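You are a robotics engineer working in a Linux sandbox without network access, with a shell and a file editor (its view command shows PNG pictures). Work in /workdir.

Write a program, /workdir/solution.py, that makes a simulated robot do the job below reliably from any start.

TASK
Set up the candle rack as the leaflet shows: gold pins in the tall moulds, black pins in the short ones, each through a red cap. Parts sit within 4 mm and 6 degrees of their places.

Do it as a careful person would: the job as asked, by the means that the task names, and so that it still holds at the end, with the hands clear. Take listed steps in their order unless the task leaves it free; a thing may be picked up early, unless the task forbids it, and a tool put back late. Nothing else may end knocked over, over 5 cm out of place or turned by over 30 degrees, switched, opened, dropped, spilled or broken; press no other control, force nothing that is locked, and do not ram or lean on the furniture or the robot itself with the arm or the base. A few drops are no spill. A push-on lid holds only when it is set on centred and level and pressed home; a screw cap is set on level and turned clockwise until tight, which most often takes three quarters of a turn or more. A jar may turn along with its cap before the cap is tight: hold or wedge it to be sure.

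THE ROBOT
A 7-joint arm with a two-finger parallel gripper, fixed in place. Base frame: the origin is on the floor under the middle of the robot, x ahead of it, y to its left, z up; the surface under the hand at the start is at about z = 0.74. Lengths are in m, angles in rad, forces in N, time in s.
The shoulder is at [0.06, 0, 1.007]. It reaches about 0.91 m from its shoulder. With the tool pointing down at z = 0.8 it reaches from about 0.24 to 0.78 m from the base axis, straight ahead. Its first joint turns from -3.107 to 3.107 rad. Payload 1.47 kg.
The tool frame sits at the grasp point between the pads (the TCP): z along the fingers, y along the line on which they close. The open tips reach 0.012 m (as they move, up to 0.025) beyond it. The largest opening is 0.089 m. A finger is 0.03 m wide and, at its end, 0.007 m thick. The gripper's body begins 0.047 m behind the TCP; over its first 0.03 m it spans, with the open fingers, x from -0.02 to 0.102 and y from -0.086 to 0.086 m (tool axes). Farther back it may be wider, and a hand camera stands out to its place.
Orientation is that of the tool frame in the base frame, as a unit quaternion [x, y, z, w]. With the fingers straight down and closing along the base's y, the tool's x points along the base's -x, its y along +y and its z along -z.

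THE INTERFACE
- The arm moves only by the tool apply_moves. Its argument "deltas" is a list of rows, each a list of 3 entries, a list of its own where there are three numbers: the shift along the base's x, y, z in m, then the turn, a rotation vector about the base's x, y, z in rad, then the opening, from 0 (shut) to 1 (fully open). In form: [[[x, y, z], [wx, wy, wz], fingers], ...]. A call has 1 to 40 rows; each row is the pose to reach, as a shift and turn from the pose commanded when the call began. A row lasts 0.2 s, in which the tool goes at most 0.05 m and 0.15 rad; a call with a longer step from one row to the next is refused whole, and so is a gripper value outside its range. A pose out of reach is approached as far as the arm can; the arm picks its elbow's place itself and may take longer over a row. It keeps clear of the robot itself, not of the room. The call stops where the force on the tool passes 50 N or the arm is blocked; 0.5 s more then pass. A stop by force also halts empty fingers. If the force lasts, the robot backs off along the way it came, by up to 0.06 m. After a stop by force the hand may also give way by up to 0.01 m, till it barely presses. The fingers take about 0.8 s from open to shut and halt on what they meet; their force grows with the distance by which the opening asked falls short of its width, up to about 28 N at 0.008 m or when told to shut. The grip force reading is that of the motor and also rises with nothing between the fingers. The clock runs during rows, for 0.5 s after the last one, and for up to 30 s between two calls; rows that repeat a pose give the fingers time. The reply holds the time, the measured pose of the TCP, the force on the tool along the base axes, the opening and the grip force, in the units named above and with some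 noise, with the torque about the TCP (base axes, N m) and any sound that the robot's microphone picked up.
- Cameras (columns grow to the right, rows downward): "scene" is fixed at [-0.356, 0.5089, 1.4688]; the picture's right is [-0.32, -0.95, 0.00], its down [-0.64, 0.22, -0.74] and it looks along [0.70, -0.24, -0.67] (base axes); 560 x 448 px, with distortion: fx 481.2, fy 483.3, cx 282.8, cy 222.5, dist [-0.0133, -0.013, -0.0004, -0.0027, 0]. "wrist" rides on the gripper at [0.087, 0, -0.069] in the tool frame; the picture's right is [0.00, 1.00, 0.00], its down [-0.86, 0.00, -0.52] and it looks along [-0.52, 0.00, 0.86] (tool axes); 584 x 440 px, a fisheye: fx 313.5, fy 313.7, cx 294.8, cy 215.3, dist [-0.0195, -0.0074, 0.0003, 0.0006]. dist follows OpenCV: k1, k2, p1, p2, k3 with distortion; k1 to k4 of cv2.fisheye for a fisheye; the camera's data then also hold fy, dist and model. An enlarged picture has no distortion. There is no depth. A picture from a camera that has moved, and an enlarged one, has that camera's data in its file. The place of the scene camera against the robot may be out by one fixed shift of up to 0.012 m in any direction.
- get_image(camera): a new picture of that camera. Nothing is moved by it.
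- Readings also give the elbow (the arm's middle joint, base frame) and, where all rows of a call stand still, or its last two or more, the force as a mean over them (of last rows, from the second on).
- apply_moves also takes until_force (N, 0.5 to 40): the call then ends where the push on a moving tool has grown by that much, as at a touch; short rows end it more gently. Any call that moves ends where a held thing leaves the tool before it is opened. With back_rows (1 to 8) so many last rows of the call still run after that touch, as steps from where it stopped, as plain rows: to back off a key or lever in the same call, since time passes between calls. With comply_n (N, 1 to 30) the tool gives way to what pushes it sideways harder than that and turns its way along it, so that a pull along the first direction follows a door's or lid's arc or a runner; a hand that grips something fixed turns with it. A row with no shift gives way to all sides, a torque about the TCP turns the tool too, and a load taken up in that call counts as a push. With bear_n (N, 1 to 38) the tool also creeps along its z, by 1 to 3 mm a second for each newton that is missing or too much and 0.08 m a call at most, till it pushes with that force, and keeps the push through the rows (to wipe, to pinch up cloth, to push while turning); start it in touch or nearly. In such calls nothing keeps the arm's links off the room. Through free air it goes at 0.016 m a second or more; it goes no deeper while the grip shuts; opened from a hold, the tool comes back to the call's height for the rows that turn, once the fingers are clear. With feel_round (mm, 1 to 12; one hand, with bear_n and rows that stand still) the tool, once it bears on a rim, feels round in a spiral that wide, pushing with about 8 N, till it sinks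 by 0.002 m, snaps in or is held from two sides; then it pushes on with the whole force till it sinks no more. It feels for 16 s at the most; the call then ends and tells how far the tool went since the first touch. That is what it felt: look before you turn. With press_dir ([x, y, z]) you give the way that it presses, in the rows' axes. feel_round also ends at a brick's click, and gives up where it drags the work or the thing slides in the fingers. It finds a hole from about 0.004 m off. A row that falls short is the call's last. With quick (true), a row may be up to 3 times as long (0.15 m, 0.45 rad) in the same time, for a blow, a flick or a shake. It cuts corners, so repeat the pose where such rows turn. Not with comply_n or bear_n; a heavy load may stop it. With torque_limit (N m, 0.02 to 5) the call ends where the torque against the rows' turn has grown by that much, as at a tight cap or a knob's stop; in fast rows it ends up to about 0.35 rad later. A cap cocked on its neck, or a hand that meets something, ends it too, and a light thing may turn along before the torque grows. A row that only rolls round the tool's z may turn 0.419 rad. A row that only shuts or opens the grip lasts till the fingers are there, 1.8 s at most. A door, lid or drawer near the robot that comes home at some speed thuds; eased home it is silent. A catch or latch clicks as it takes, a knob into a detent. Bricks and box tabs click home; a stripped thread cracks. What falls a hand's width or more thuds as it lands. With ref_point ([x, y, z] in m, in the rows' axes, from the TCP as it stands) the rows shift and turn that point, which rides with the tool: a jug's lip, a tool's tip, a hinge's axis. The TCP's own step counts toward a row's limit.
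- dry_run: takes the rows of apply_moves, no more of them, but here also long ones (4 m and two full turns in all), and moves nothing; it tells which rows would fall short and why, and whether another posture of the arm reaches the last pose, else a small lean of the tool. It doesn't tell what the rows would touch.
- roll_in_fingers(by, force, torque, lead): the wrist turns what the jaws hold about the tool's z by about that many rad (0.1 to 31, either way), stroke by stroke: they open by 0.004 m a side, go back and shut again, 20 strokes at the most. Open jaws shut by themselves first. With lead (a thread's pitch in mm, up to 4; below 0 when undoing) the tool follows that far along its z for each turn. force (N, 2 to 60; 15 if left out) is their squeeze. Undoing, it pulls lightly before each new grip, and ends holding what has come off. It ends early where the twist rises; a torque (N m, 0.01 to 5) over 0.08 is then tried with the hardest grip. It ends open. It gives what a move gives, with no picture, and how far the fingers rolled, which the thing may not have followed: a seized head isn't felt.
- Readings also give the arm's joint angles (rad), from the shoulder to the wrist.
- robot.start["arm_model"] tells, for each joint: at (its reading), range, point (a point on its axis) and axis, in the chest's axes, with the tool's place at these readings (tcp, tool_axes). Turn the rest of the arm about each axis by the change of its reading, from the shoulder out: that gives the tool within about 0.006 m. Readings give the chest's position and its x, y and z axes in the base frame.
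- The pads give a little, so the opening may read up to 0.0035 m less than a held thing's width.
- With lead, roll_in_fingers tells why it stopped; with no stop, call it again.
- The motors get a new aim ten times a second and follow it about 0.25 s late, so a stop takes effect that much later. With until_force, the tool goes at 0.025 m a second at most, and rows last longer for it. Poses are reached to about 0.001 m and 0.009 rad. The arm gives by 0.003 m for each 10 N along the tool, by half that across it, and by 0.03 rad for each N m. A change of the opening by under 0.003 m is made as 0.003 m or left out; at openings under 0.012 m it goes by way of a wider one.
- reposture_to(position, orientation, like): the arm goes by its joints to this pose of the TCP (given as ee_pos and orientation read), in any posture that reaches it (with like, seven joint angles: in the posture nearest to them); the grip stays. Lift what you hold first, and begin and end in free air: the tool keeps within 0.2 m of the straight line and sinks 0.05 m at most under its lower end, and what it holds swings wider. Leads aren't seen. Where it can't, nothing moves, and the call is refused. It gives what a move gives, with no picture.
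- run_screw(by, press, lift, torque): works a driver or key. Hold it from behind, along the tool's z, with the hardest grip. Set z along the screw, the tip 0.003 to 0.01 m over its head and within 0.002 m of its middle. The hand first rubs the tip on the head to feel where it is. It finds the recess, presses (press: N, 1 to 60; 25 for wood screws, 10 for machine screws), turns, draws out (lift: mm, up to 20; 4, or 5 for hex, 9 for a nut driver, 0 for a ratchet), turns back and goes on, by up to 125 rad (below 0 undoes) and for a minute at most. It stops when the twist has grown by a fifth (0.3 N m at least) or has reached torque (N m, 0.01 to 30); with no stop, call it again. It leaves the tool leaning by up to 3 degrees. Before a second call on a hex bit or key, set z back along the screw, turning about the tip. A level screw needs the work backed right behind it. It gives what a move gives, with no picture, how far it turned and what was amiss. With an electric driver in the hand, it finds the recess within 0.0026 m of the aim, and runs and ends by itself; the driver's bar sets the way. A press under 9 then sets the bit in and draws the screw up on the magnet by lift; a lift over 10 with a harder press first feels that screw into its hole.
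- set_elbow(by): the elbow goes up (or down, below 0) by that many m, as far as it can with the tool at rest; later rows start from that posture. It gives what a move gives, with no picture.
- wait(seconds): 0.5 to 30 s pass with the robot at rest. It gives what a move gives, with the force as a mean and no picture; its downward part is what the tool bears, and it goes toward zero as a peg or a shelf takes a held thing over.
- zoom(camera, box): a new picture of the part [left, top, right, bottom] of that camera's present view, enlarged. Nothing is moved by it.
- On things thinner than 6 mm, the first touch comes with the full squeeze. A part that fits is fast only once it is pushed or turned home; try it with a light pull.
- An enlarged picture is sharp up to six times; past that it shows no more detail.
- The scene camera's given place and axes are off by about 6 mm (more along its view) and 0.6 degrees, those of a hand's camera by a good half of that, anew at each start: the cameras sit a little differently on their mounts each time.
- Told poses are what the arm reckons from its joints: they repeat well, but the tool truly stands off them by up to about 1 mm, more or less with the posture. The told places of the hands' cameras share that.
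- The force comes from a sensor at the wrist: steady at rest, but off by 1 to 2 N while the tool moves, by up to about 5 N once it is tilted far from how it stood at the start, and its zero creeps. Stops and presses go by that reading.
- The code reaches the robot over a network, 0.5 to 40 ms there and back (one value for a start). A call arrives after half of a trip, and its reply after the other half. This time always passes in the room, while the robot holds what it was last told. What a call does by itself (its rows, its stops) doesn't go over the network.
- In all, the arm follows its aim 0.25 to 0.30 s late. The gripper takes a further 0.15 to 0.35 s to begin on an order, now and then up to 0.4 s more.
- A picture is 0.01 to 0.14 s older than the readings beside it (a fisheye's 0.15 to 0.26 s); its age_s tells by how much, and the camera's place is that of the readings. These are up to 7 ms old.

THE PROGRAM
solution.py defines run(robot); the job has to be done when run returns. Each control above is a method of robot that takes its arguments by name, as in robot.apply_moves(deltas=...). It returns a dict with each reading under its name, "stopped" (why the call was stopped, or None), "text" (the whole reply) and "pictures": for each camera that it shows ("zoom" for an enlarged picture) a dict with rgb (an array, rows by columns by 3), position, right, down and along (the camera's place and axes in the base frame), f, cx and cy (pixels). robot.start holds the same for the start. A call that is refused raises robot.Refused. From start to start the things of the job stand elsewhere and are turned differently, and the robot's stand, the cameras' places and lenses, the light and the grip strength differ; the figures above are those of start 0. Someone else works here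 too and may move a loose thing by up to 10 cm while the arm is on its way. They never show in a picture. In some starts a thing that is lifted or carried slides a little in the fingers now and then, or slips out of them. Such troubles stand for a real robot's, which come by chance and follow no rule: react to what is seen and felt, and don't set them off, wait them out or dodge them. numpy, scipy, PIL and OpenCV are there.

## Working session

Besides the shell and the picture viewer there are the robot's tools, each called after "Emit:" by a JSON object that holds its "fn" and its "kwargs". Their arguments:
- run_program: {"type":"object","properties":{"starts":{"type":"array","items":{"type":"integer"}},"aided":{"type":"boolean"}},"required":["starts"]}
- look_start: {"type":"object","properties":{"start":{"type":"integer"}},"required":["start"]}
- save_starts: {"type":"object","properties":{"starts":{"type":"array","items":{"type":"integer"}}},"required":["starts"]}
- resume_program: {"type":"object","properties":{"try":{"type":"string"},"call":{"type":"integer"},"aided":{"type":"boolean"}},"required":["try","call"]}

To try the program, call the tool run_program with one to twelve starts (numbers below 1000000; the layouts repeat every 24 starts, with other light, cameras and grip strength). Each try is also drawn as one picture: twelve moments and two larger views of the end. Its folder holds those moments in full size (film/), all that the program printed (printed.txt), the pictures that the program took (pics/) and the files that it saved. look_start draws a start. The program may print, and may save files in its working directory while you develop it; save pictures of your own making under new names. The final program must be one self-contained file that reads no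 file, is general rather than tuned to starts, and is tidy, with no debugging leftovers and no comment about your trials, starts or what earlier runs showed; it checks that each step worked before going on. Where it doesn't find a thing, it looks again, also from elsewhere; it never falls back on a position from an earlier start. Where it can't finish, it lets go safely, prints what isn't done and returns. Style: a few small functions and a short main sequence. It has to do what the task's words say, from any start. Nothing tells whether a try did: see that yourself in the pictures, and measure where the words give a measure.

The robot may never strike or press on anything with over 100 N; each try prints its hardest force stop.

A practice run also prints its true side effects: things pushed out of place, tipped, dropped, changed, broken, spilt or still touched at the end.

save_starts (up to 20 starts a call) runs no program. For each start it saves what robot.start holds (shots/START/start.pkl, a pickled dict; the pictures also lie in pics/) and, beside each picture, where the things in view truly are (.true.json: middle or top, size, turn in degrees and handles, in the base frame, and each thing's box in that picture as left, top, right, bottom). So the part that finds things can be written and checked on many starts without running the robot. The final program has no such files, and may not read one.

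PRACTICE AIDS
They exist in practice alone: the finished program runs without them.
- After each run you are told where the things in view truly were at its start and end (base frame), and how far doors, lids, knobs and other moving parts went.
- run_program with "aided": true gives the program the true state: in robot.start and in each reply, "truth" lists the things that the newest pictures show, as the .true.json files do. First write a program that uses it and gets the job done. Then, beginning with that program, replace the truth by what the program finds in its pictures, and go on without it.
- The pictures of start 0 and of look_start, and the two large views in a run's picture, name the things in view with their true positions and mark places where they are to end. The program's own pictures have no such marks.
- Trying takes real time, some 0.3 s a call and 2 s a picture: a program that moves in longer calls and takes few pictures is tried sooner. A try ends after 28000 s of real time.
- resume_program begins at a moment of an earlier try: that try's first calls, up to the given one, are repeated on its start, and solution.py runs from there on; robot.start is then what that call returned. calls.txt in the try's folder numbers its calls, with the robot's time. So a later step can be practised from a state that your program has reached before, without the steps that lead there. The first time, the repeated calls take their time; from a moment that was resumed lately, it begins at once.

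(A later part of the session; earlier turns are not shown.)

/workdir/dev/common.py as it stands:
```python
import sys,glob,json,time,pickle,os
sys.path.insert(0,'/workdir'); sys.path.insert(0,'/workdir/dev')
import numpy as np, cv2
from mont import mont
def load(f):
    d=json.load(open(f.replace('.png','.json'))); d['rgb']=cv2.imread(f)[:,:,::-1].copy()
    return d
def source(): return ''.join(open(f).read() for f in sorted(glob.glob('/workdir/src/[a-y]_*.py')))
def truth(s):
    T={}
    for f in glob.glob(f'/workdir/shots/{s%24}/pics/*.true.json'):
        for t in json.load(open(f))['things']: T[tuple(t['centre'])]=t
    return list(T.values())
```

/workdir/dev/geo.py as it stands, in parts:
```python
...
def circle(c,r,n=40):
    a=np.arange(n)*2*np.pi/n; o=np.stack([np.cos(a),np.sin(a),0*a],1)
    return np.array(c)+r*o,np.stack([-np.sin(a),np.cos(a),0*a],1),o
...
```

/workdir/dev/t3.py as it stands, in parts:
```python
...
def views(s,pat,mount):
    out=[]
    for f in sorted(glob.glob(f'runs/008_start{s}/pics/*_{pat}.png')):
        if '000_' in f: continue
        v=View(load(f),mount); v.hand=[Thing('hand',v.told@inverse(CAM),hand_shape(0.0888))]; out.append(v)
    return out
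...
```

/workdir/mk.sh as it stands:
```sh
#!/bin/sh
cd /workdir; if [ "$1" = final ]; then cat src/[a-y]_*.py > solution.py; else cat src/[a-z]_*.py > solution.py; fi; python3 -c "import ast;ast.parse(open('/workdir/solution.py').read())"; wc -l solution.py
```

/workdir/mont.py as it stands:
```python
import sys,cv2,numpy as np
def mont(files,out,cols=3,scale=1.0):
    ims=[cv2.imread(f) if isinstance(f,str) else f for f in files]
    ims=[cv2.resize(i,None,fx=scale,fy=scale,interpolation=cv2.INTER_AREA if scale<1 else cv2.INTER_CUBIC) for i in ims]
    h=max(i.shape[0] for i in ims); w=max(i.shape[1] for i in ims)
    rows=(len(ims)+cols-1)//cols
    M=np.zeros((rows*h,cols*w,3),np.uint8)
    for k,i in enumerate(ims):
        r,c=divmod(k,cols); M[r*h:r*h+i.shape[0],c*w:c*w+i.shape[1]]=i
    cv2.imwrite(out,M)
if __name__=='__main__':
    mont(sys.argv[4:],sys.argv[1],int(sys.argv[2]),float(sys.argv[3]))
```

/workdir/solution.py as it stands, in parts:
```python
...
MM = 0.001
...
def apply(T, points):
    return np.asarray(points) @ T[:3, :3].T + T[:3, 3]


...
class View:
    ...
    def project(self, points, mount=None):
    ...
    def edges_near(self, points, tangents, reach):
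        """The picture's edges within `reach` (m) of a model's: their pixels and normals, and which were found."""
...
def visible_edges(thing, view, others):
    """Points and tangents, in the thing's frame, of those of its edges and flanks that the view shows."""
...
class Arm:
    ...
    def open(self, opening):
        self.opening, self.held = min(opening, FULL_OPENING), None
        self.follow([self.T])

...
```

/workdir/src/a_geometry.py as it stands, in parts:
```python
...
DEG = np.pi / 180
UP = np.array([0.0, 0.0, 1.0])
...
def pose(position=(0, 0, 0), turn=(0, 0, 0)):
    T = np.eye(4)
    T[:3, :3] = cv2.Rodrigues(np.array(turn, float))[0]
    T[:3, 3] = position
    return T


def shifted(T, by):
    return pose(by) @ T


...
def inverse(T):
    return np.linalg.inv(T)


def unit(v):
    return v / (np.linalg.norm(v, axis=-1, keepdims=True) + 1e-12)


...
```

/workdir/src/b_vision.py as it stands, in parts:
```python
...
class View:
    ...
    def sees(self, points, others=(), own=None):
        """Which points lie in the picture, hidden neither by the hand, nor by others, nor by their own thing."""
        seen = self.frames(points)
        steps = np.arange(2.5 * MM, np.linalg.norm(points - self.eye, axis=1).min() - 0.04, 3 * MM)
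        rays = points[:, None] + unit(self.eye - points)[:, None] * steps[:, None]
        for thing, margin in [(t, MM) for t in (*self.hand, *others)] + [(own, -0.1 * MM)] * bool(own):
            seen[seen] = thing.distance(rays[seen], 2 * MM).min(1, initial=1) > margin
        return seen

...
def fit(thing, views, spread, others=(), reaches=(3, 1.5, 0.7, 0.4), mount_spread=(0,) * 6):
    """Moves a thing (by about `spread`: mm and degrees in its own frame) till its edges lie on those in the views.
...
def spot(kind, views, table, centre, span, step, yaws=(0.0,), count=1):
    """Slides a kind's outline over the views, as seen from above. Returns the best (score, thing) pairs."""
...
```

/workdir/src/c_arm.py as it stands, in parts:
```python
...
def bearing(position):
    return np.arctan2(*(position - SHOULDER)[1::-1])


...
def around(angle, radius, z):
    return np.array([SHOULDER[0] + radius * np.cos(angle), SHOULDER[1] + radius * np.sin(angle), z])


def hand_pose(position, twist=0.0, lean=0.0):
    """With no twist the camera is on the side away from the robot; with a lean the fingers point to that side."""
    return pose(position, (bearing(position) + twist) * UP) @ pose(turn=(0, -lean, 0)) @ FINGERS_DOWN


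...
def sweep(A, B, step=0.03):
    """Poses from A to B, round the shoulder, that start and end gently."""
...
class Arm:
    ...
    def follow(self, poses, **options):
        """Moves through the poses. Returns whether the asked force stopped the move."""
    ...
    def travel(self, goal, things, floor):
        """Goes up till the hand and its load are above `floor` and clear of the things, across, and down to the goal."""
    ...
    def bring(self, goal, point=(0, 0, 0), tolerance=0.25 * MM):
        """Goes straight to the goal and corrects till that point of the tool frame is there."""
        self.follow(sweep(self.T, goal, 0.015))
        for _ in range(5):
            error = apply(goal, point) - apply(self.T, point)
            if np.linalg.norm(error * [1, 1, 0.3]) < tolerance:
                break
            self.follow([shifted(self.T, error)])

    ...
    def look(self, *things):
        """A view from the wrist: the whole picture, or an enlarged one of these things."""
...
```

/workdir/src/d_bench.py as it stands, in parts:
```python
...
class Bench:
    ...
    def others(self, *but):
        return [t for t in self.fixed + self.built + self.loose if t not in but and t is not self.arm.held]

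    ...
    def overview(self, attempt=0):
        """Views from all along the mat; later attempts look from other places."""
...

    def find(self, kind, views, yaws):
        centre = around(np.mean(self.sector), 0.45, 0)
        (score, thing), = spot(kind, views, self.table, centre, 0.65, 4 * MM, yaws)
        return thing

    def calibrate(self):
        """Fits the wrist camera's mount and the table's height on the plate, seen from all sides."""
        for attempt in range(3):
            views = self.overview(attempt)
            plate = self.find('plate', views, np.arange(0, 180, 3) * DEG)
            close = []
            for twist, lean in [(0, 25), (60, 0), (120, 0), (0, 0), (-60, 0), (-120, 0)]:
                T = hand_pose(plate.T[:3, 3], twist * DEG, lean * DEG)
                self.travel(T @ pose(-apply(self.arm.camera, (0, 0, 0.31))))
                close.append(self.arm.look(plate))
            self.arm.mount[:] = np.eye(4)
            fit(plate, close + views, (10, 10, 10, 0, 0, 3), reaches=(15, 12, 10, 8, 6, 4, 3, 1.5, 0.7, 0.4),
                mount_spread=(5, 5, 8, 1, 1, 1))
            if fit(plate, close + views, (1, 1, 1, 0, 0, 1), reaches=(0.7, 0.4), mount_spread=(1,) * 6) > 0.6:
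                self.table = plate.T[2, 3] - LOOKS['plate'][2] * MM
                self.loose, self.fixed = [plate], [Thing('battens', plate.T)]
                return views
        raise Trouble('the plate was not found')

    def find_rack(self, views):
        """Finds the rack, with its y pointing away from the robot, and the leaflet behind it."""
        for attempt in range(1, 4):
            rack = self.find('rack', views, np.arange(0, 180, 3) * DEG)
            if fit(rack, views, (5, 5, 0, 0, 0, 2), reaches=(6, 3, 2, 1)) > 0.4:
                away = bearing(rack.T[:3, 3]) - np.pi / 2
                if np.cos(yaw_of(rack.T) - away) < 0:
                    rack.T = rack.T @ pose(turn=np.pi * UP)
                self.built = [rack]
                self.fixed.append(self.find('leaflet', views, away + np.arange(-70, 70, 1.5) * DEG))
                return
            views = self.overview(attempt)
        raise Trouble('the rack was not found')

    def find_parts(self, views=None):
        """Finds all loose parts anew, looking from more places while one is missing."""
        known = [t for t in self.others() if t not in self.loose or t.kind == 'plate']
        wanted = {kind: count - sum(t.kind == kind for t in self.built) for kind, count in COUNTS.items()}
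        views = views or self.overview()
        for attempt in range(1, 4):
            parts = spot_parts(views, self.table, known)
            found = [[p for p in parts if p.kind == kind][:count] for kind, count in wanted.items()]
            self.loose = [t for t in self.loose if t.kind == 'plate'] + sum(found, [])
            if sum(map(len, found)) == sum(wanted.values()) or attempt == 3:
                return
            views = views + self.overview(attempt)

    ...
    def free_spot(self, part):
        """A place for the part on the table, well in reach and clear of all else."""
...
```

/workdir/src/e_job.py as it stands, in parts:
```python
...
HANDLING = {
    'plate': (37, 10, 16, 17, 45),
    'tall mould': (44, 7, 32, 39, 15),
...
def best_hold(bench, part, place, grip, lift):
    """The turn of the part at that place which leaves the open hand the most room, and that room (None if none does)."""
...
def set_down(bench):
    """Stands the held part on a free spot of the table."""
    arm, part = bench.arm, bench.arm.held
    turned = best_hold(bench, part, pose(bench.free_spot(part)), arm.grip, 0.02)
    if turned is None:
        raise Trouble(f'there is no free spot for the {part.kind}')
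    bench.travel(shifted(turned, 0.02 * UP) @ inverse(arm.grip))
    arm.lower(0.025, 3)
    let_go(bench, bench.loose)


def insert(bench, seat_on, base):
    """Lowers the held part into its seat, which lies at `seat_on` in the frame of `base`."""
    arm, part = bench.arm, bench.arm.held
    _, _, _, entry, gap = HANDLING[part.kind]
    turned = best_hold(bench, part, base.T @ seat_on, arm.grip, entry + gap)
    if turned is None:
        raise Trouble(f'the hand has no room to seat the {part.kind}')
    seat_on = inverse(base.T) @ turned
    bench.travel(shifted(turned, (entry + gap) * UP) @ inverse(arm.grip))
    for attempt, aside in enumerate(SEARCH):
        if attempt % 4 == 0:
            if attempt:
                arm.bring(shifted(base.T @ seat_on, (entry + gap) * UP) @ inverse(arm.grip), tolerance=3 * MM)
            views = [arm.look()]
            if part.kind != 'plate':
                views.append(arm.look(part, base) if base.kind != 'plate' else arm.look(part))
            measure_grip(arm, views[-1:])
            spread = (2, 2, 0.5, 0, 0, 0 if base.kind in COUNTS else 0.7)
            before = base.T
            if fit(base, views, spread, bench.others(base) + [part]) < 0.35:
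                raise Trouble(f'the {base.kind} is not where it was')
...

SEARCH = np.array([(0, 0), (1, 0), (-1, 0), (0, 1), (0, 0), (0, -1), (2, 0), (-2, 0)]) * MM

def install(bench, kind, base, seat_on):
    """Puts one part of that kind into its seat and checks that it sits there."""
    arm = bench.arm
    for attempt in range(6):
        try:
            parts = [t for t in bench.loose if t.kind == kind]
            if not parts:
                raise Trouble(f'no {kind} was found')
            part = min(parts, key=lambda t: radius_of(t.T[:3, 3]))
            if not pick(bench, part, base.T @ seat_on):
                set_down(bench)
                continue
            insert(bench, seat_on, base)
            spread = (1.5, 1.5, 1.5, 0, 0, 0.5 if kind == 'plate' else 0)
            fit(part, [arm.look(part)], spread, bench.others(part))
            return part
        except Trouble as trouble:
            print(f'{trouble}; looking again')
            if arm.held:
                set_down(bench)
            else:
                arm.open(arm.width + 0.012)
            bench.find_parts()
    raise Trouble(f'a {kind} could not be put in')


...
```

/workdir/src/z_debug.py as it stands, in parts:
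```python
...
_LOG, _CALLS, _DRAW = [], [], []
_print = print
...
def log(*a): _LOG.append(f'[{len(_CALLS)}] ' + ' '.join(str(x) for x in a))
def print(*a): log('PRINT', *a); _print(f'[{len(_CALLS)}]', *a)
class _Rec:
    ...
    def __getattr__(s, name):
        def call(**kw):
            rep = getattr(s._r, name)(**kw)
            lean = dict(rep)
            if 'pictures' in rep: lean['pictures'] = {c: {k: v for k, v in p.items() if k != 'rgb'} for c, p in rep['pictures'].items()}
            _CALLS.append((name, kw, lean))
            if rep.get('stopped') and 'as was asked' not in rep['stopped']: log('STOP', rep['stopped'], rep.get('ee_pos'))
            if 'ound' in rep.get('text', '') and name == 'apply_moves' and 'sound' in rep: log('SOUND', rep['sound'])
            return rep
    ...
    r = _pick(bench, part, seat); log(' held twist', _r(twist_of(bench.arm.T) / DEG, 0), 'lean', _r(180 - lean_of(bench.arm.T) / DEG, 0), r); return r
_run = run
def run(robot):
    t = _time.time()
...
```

View /workdir/m.png

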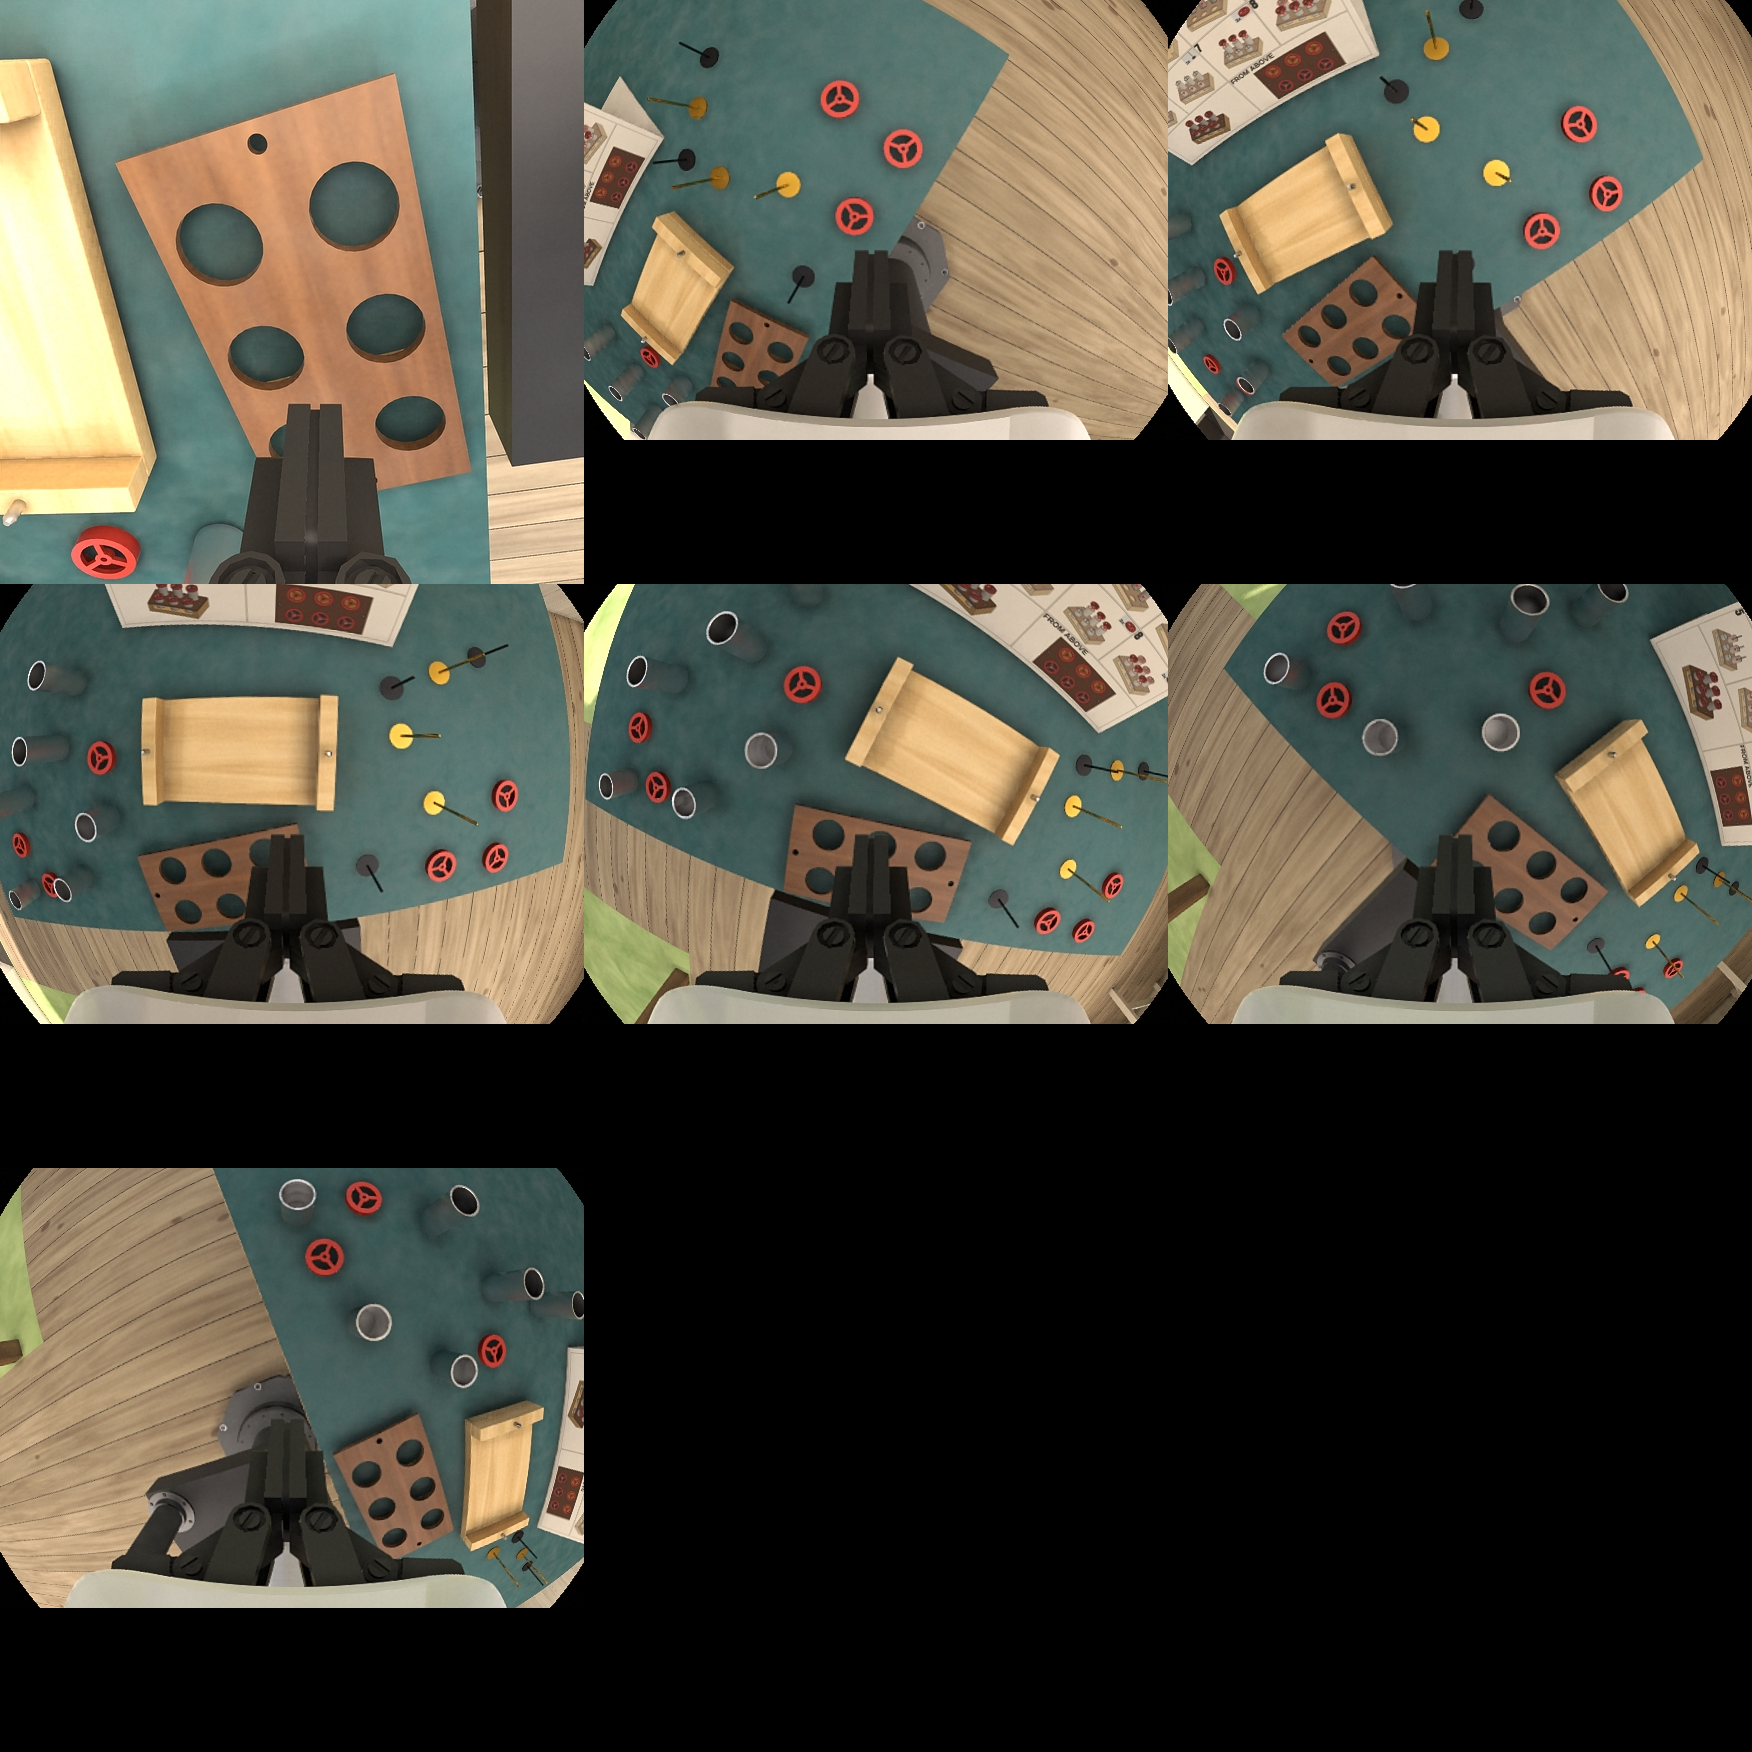

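```bash
cd /workdir && cat > dev/replay.py <<'E'
# usage: replay.py rundir [first last] [who/kind filter]  -> replays recorded replies; draws fits between the calls first..last
from common import *
import argparse
ap=argparse.ArgumentParser(); ap.add_argument('run'); ap.add_argument('first',type=int); ap.add_argument('last',type=int); ap.add_argument('-f',default=''); ap.add_argument('-c',type=int,default=3); ap.add_argument('-s',type=float,default=1); ap.add_argument('-own',action='store_true'); ap.add_argument('-q',action='store_true')
A=ap.parse_args()
run_dir=A.run if os.path.isdir(A.run) else 'runs/'+A.run
code=open(run_dir+'/solution.py').read() if A.own else source()+open('/workdir/src/z_debug.py').read()
exec(compile(code,'sol','exec'))
st,calls=pickle.load(open(run_dir+'/calls.pkl','rb'))
files=[f for f in sorted(glob.glob(run_dir+'/pics/*.png'),key=lambda f:int(os.path.basename(f).split('_')[0])) if '/000_' not in f]
class End(BaseException): pass
class Fake:
    Refused=type('Refused',(Exception,),{})
    def __init__(s):
        s.start=st; s.i=0; s.k=0
        for c in st['pictures']: st['pictures'][c]['rgb']=cv2.imread(f'{run_dir}/pics/000_{c}.png')[:,:,::-1].copy()
    def __getattr__(s,name):
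        def call(**kw):
            if s.i>=min(len(calls),A.last): raise End()
            n,k,rep=calls[s.i]; s.i+=1
            if n!=name: _print('diverged at',s.i,n,name); raise End()
            rep=dict(rep)
            if rep.get('pictures'):
                rep['pictures']={c:dict(p) for c,p in rep['pictures'].items()}
                for c,p in rep['pictures'].items(): p['rgb']=cv2.imread(files[s.k])[:,:,::-1].copy(); p['file']=files[s.k]; s.k+=1
            return rep
        return call
ims=[]; FITS=[]
def overlay(thing,v,others,label=''):
    im=v.picture['rgb'][:,:,::-1].copy(); P,Tn=visible_edges(thing,v,others)
    if len(P)>2:
        W=apply(thing.T,P); uv=v.project(W); px,n,ok=v.edges_near(W,Tn@thing.T[:3,:3].T,0.5*MM); r=abs(((uv-px)*n).sum(1))
        for p,g in zip(uv,ok&(r<1)): cv2.circle(im,(int(p[0]*16),int(p[1]*16)),18,(0,255,0) if g else (255,0,255),-1,cv2.LINE_AA,4)
    cv2.putText(im,label,(4,16),0,0.55,(0,255,255),1,cv2.LINE_AA); return im
def draw(n,who,thing,views,others,q):
    if n>=A.first and all(w in who+' '+thing.kind for w in A.f.split()):
        for v in views[:6]: ims.append(overlay(thing,v,others,f"{n} {who} {thing.kind} {q:.2f} {os.path.basename(v.picture['file'])[:3]}"))
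_DRAW.append(draw)
try: run(Fake())
except End: pass
if not A.q: _print('\n'.join(l[:170] for l in _LOG if int(l[1:l.index(']')])>=A.first))
if ims: mont(ims,'m.png',min(A.c,len(ims)),A.s)
E
python3 dev/replay.py 009_start3 40 47 -q -s 1.4 -c 2
```

```text
[47] the rack is not where it was; looking again
```

View /workdir/m.png

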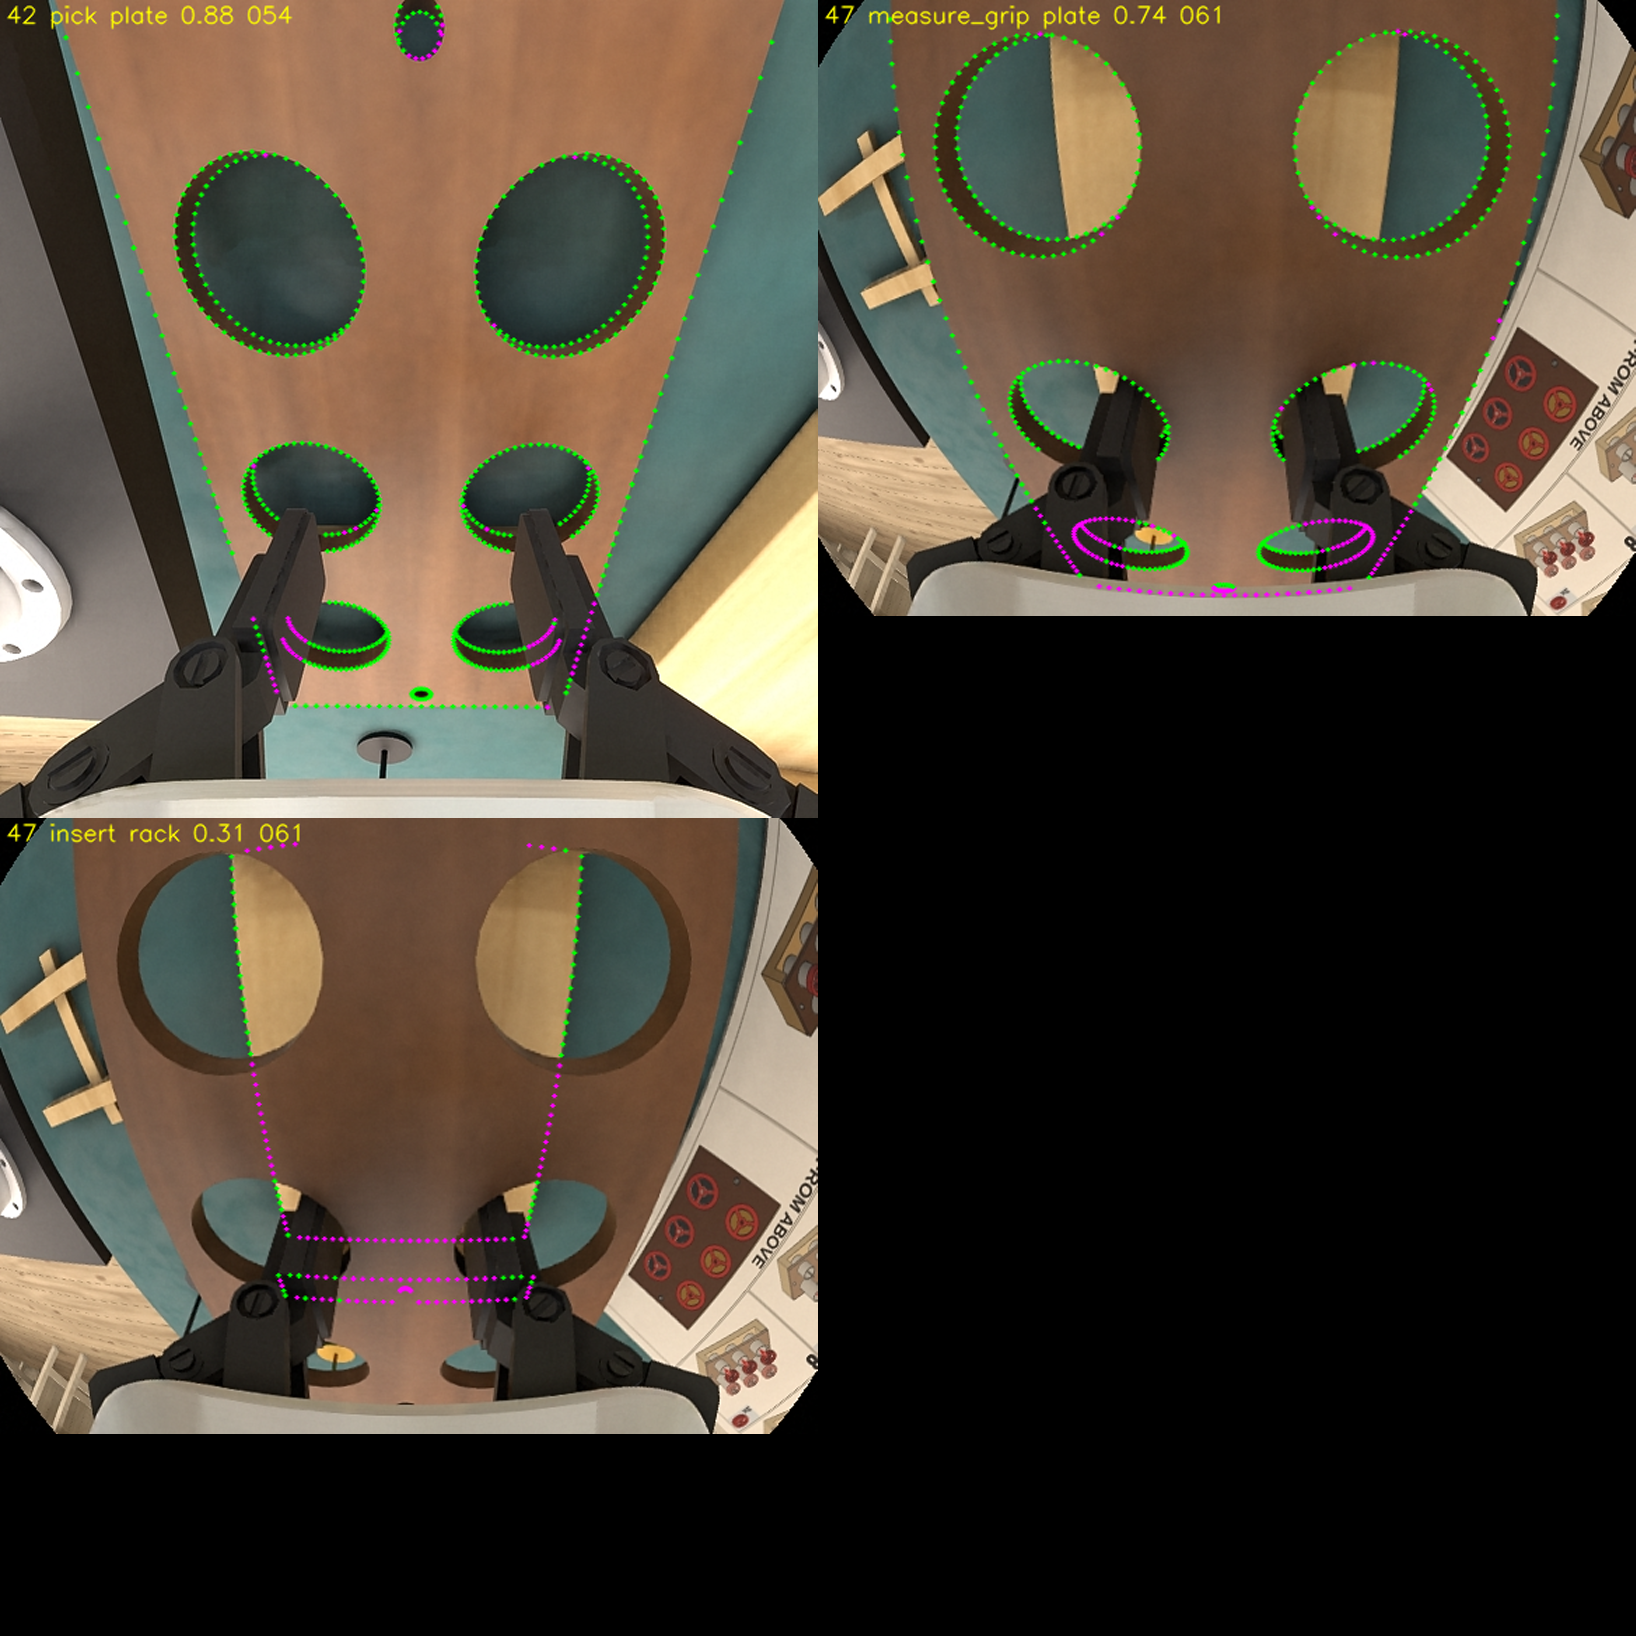

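```bash
cd /workdir && python3 - <<'E'
def sub(f,a,b):
    s=open(f).read(); assert a in s,(f,a); open(f,'w').write(s.replace(a,b))
sub('src/b_vision.py',"""        steps = np.arange(2.5 * MM, np.linalg.norm(points - self.eye, axis=1).min() - 0.04, 3 * MM)
        rays = points[:, None] + unit(self.eye - points)[:, None] * steps[:, None]
""","""        lengths = np.linalg.norm(points - self.eye, axis=1, keepdims=True) - 0.04
        steps = np.minimum(np.arange(2.5 * MM, lengths.max(), 3 * MM), lengths)
        rays = points[:, None] + unit(self.eye - points)[:, None] * steps[..., None]
""")
sub('src/c_arm.py','''        """Goes straight to the goal and corrects till that point of the tool frame is there."""
        self.follow(sweep(self.T, goal, 0.015))
''','''        """Goes to a goal nearby, level at the greater height, and corrects till that point of the tool is there."""
        rise = (goal[2, 3] - self.T[2, 3]) * UP
        corner = shifted(self.T, rise) if rise[2] > 0 else shifted(goal, -rise)
        self.follow(sweep(self.T, corner, 0.015) + sweep(corner, goal, 0.015))
''')
sub('src/e_job.py',"'plate': (37, 10, 16, 17, 45)","'plate': (37, 10, 16, 17, 72)")
sub('src/e_job.py',"""    bench.travel(shifted(turned, (entry + gap) * UP) @ inverse(arm.grip))
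""","""    lookout = pose((0.045 * (part.kind == 'plate'), 0, entry + gap))
    bench.travel(turned @ lookout @ inverse(arm.grip))
""")
sub('src/e_job.py',"arm.bring(shifted(base.T @ seat_on, (entry + gap) * UP) @ inverse(arm.grip), tolerance=3 * MM)","arm.bring(base.T @ seat_on @ lookout @ inverse(arm.grip), tolerance=3 * MM)")
sub('src/e_job.py',"""            if arm.held:
                set_down(bench)""","""            return 1 / 0
            if arm.held:
                set_down(bench)""")
sub('src/z_debug.py',"_run = run\n","""_spot_parts = spot_parts
def spot_parts(views, table, known):
    r = _spot_parts(views, table, known)
    log(' spot', len(views), ' '.join('%s%d(%d,%d)' % (p.kind[0] + p.kind[-1], 100 * p.score, *(p.T[:2, 3] / MM)) for p in r)); return r
_run = run
""")
E
python3 dev/replay.py 009_start3 0 47 -f xx | cut -c1-400 | head -12; python3 dev/replay.py 009_start3 0 37 -f xx -q;  python3 mont.py m.png 3 1 runs/009_start3/pics/0{05,08,10,13,15}_wrist.png
```

```text
[46] the arm fell short of its aim; looking again
Traceback (most recent call last):
  File "sol", line 792, in install
  File "sol", line 752, in insert
  File "sol", line 535, in travel
  File "sol", line 483, in travel
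Trouble: the arm fell short of its aim

During handling of the above exception, another exception occurred:

Traceback (most recent call last):
  File "sol", line 888, in run
```

View /workdir/m.png

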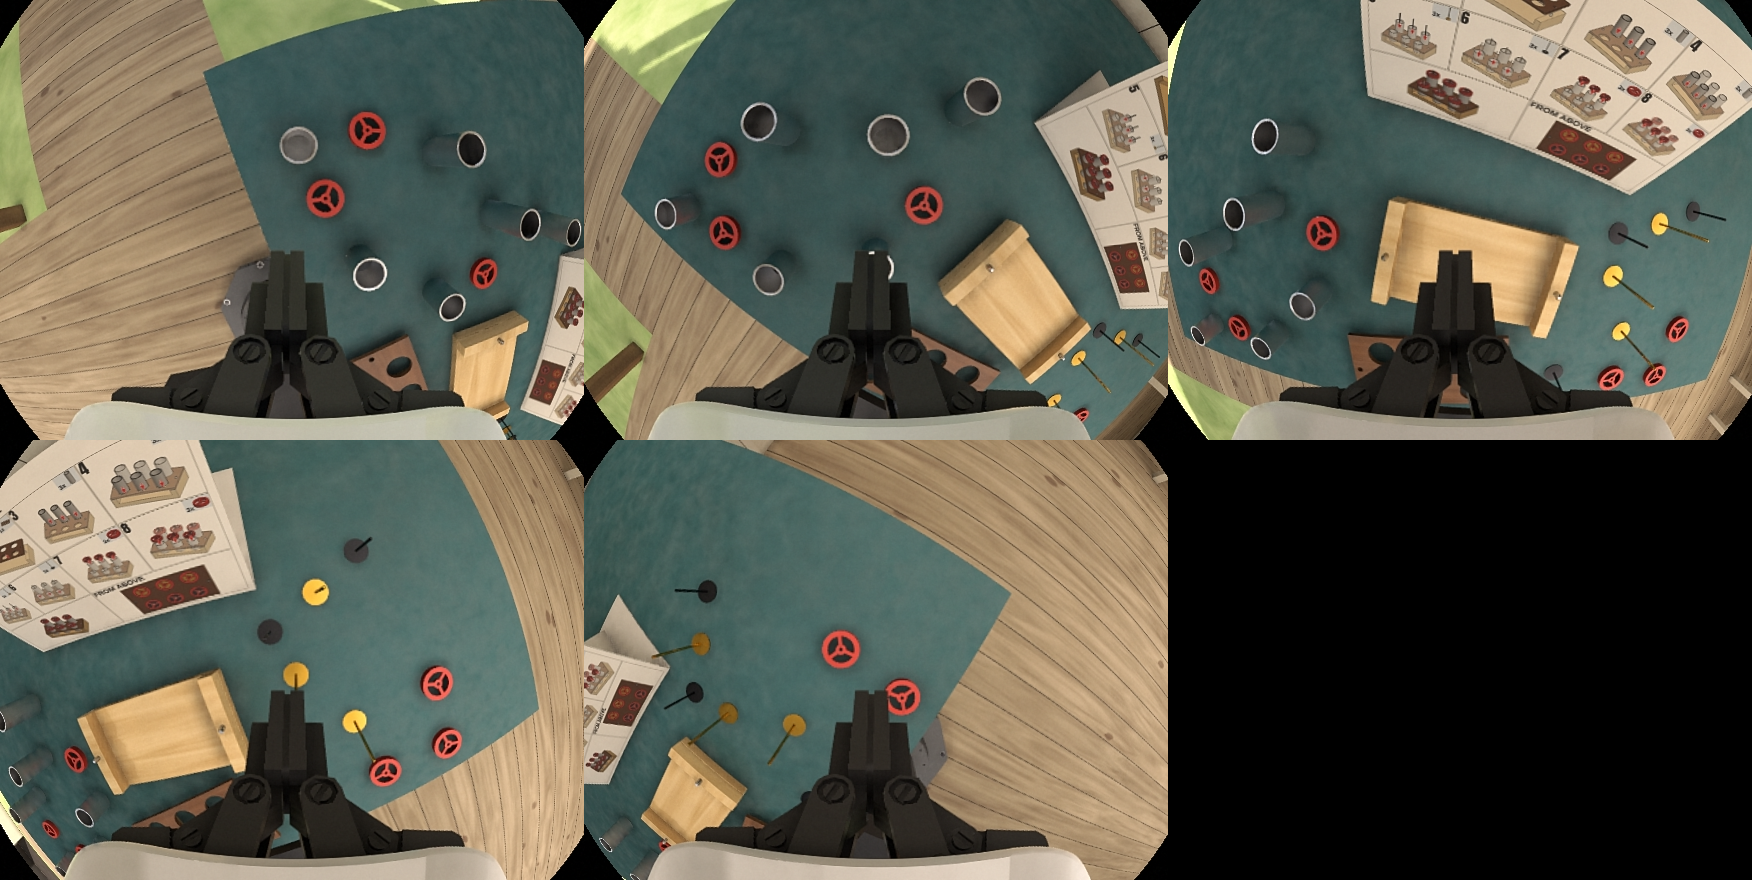

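```bash
cd /workdir && cat > dev/ed.py <<'E'
def sub(f,a,b):
    f='/workdir/src/'+f; s=open(f).read(); assert s.count(a)==1,(f,s.count(a),a); open(f,'w').write(s.replace(a,b))
def between(f,a,b,new):
    f='/workdir/src/'+f; s=open(f).read(); i=s.index(a); j=s.index(b,i) if b else len(s); open(f,'w').write(s[:i]+new+s[j:])
E
cd dev; python3 - <<'E'
from ed import *
between('d_bench.py','    def overview','    def find(self','''    def overview(self, attempt=0):
        """Views from a far and a near row along the mat; later attempts look from other places."""
        angles = np.linspace(self.sector[0] + 0.2, self.sector[1] - 0.2, 4 + attempt)
        if bearing(self.arm.T[:3, 3]) > angles.mean():
            angles = angles[::-1]
        views = []
        for radius, lean, row in [(0.54 - 0.04 * attempt, 25, angles), (0.34 + 0.03 * attempt, 20, angles[::-1])]:
            for angle in row:
                self.travel(hand_pose(around(angle, radius, self.table + 0.34), 0, lean * DEG))
                views.append(self.arm.look())
        return views

''')
E
cd ..; ./mk.sh
```

```text
893 solution.py
```

Emit:
{"fn": "run_program", "kwargs": {"starts": [3]}}

```text
start 3: the program ran to its end; ended at 104 s after 40 calls; force stops 0; side effects: none; picture: runs/010_start3/film.png
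truly, at the start (base frame, m): candle rack middle [0.471, 0.018, 0.775], turned -99.0 degrees; hole plate middle [0.279, 0.072, 0.758], turned -85.0 degrees; tall candle mould middle [0.636, 0.29, 0.795], turned -172.0 degrees; long wick pin middle [0.463, -0.213, 0.805], turned 51.0 degrees; centring cap middle [0.282, 0.46, 0.746], turned 168.0 degrees; tall candle mould middle [0.535, 0.343, 0.795], turned 157.0 degrees; long wick pin middle [0.359, -0.259, 0.805], turned 143.0 degrees; centring cap middle [0.498, 0.248, 0.746], turned -94.0 degrees; tall candle mould middle [0.463, 0.469, 0.795], turned 112.0 degrees; long wick pin middle [0.555, -0.289, 0.805], turned 151.0 degrees; centring cap middle [0.37, 0.529, 0.746], turned -138.0 degrees; short candle mould middle [0.3, 0.357, 0.776], turned 148.0 degrees; short wick pin middle [0.583, -0.368, 0.786], turned -66.0 degrees; centring cap middle [0.254, -0.269, 0.746], turned -146.0 degrees; short candle mould middle [0.271, 0.538, 0.776], turned 25.0 degrees; short wick pin middle [0.275, -0.146, 0.786], turned -168.0 degrees
truly, at the end (base frame, m): candle rack middle [0.471, 0.018, 0.775], turned -99.0 degrees; hole plate middle [0.284, 0.08, 0.758], turned -87.0 degrees; tall candle mould middle [0.636, 0.29, 0.795], turned -172.0 degrees; long wick pin middle [0.463, -0.213, 0.805], turned 51.0 degrees; centring cap middle [0.282, 0.46, 0.746], turned 168.0 degrees; tall candle mould middle [0.535, 0.343, 0.795], turned 157.0 degrees; long wick pin middle [0.359, -0.259, 0.805], turned 143.0 degrees; centring cap middle [0.498, 0.248, 0.746], turned -94.0 degrees; tall candle mould middle [0.463, 0.469, 0.795], turned 112.0 degrees; long wick pin middle [0.555, -0.289, 0.805], turned 151.0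 degrees; centring cap middle [0.37, 0.529, 0.746], turned -138.0 degrees; short candle mould middle [0.3, 0.357, 0.776], turned 148.0 degrees; short wick pin middle [0.583, -0.368, 0.786], turned -66.0 degrees; centring cap middle [0.254, -0.269, 0.746], turned -146.0 degrees; short candle mould middle [0.271, 0.538, 0.776], turned 25.0 degrees; short wick pin middle [0.275, -0.146, 0.786], turned -168.0 degrees
[40] the plate slipped out of the fingers; looking again
.02) + across + sweep(over, goal, 0.025))
    ~~~~~~~~~~~^^^^^^^^^^^^^^^^^^^^^^^^^^^^^^^^^^^^^^^^^^^^^^^^^^^^^^^^^^^^^
  File "solution.py", line 451, in follow
    raise Trouble(f'the {kind} slipped out of the fingers')
<run_path>.Trouble: the plate slipped out of the fingers

During handling of the above exception, another exception occurred:

Traceback (most recent call last):
  File "solution.py", line 887, in run
    try: _run(_Rec(robot))
         ~~~~^^^^^^^^^^^^^
  File "solution.py", line 818, in run
    plate = install(bench, 'plate', bench.built[0], pose(54 * MM * UP))
  File "solution.py", line 797, in install
    return 1 / 0
           ~~^~~
ZeroDivisionError: division by zero

calls 40 real 57
```

```bash
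cd /workdir && grep -v '^ \|^$\|^Trace\|^During' runs/010_start3/log.txt | cut -c1-330 | head -16; cat > dev/call.py <<'E'
from common import *
st,c=pickle.load(open('/workdir/runs/'+sys.argv[1]+'/calls.pkl','rb'))
for i in sys.argv[2:]:
    n,k,r=c[int(i)-1]; rows=k.get('deltas')
    print(i,n,{a:b for a,b in k.items() if a!='deltas'}, '' if not rows else ('rows',len(rows),[np.round(np.array(x[0])*1000).astype(int).tolist() for x in rows[:14]]))
    print('   ',r['text'].replace('\n','; ')[:700])
E
python3 dev/call.py 010_start3 39 40; tail -4 runs/010_start3/calls.txt
```

```text
[2]  shut w 0.0 F [-0.1, 0.3, 0.3]
[30]  fit calibrate plate q0.86 d [-4.6, 0.2, -0.8] [0.0, 0.0, -0.5] at [278.6, 72.6, 753.2]
[30]  fit calibrate plate q0.86 d [-0.0, 0.0, 0.0] [0.0, 0.0, 0.0] at [278.6, 72.6, 753.2]
[30]  fit find_rack rack q0.84 d [0.8, -0.3, 0.0] [0.0, 0.0, 0.1] at [470.7, 18.0, 739.2]
[30]  spot 8 gn97(359,-258) gn97(463,-212) gn97(555,-289) td96(462,469) td95(534,343) cp95(353,-398) sd95(401,258) cp95(254,-269) cp94(244,-383) cp94(369,529) cp93(280,460) cp93(497,247) sd92(299,357) bn91(582,-366) bn91(533,-207) bn89(275,-145) sd89(270,538) td86(636,290)
[30] PICK plate [279.0, 73.0, 753.0] r 0.23 t None
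[34]  spot 1 bn82(274,-142) cp69(496,248)
[36]  fit pick plate q0.94 d [0.4, -0.3, 0.0] [0.0, 0.0, -0.0] at [278.9, 73.0, 753.2]
[37]  bring 1 calls err [0.16, 0.55, -0.18] [0.0, 0.0, -0.2]
[38]  lower 20.2 free moved [0.5, 0.5, -20.4] F [-0.1, 0.3, 0.1] w 0.0564
[39]  shut w 0.0376 F [-0.4, 0.8, 0.4]
[39]  held twist 77.0 lean 0.0 True
[40] STOP stopped in row 8: the held thing left the tool; the commanded pose is now the measured one [0.2786, 0.0729, 0.871]
[40] PRINT the plate slipped out of the fingers; looking again
[40] Traceback (most recent call last):
<run_path>.Trouble: the plate slipped out of the fingers
39 apply_moves {} ('rows', 5, [[0, 0, 0], [0, 0, 0], [0, 0, 0], [0, 0, 0], [0, 0, 0]])
    t: 102.3; ee_pos: [0.2793, 0.073, 0.77]; orientation: [0.674, 0.738, 0.0, 0.0]; force: [-0.4, 0.8, 0.4]; mean force: [-0.3, 0.5, 0.24]; wrist_torque: [-0.07, -0.04, -0.01]; width: 0.0376; finger_force: 21.8; joint angles: [0.925, -0.445, -0.84, 3.047, -0.712, 0.513, -0.88]; elbow: [0.0339, -0.0992, 1.286]; joints allow a turn about the tool's z of: [4.712, -2.443]; chest position: [0.0002, -0.0, 1.007]; chest axes: [[1.0, 0.0, 0.0], [0.0, 1.0, 0.0], [0.0, 0.0, 1.0]]
40 apply_moves {} ('rows', 26, [[0, 0, 2], [0, 0, 10], [0, 0, 21], [0, 0, 36], [0, 0, 53], [0, 0, 71], [0, 0, 90], [0, 0, 107], [0, 0, 122], [0, 0, 133], [0, 0, 140], [0, 0, 143], [4, 0, 143], [15, 2, 143]])
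    t: 104.4; ee_pos: [0.2786, 0.0729, 0.871]; orientation: [0.674, 0.739, 0.0, 0.0]; force: [-0.5, 0.1, -0.4]; wrist_torque: [-0.03, -0.07, -0.01]; width: 0.0; finger_force: 17.8; joint angles: [0.887, -0.916, -0.616, 2.941, -0.546, 1.084, -0.906]; elbow: [-0.047, -0.1789, 1.2189]; joints allow a turn about the tool's z of: [4.712, -2.618]; chest position: [0.0002, -0.0, 1.007]; chest axes: [[1.0, 0.0, 0.0], [0.0, 1.0, 0.0], [0.0, 0.0, 1.0]]; stopped in row 8: the held thing left the tool; the commanded pose is now the measured one
37 94.9 s apply_moves
38 100.1 s apply_moves
39 102.3 s apply_moves
40 104.4 s apply_moves
```

```bash
cd /workdir/dev; python3 - <<'E'
from ed import *
sub('e_job.py',"            return 1 / 0\n","")
sub('d_bench.py','''    def find(self, kind, views, yaws):
        centre = around(np.mean(self.sector), 0.45, 0)
        (score, thing), = spot(kind, views, self.table, centre, 0.65, 4 * MM, yaws)
        return thing
''','''    def find(self, kind, views, yaws=np.arange(0, 180, 3) * DEG, raised=0.0):
        centre = around(np.mean(self.sector), 0.45, 0)
        return spot(kind, views, self.table + raised, centre, 0.65, 4 * MM, yaws)[0][1]

    def find_plate(self, views):
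        """The plate after a fall: on its trestle, on the table, on the rack or aslant."""
        plates = [self.find('plate', views, raised=z * MM) for z in (0, -14, 15, 30, 45)]
        shares = [fit(p, views, (5, 5, 8, 6, 6, 3), self.built, reaches=(10, 8, 6, 4, 3, 2, 1, 1)) for p in plates]
        return [plates[np.argmax(shares)]] if max(shares) > 0.45 else []
''')
sub('d_bench.py',"self.find('plate', views, np.arange(0, 180, 3) * DEG)","self.find('plate', views)")
sub('d_bench.py',"self.find('rack', views, np.arange(0, 180, 3) * DEG)","self.find('rack', views)")
sub('d_bench.py','''        known = [t for t in self.others() if t not in self.loose or t.kind == 'plate']
        wanted''','''        if not views:
            views = self.overview()
            self.loose = self.find_plate(views) if len(self.built) == 1 else []
        known = self.others()
        wanted''')
sub('d_bench.py',"        views = views or self.overview()\n","")
sub('e_job.py',"""    turned = best_hold(bench, part, pose(bench.free_spot(part)), arm.grip, 0.02)
""","""    spot = bench.fixed[0].T if part.kind == 'plate' else pose(bench.free_spot(part))
    turned = best_hold(bench, part, spot, arm.grip, 0.02)
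""")
sub('e_job.py',"""            print(f'{trouble}; looking again')
""","""            print(f'{trouble}; looking again')
            TROUBLES.append(1)
            if len(TROUBLES) > 4:
                raise
""")
sub('e_job.py',"SEARCH = ","TROUBLES = []\nSEARCH = ")
sub('e_job.py',"'plate': (37, 10, 16, 17, 72)","'plate': (37, 10, 20, 17, 72)")
E
cd ..; ./mk.sh
```

```text
904 solution.py
```

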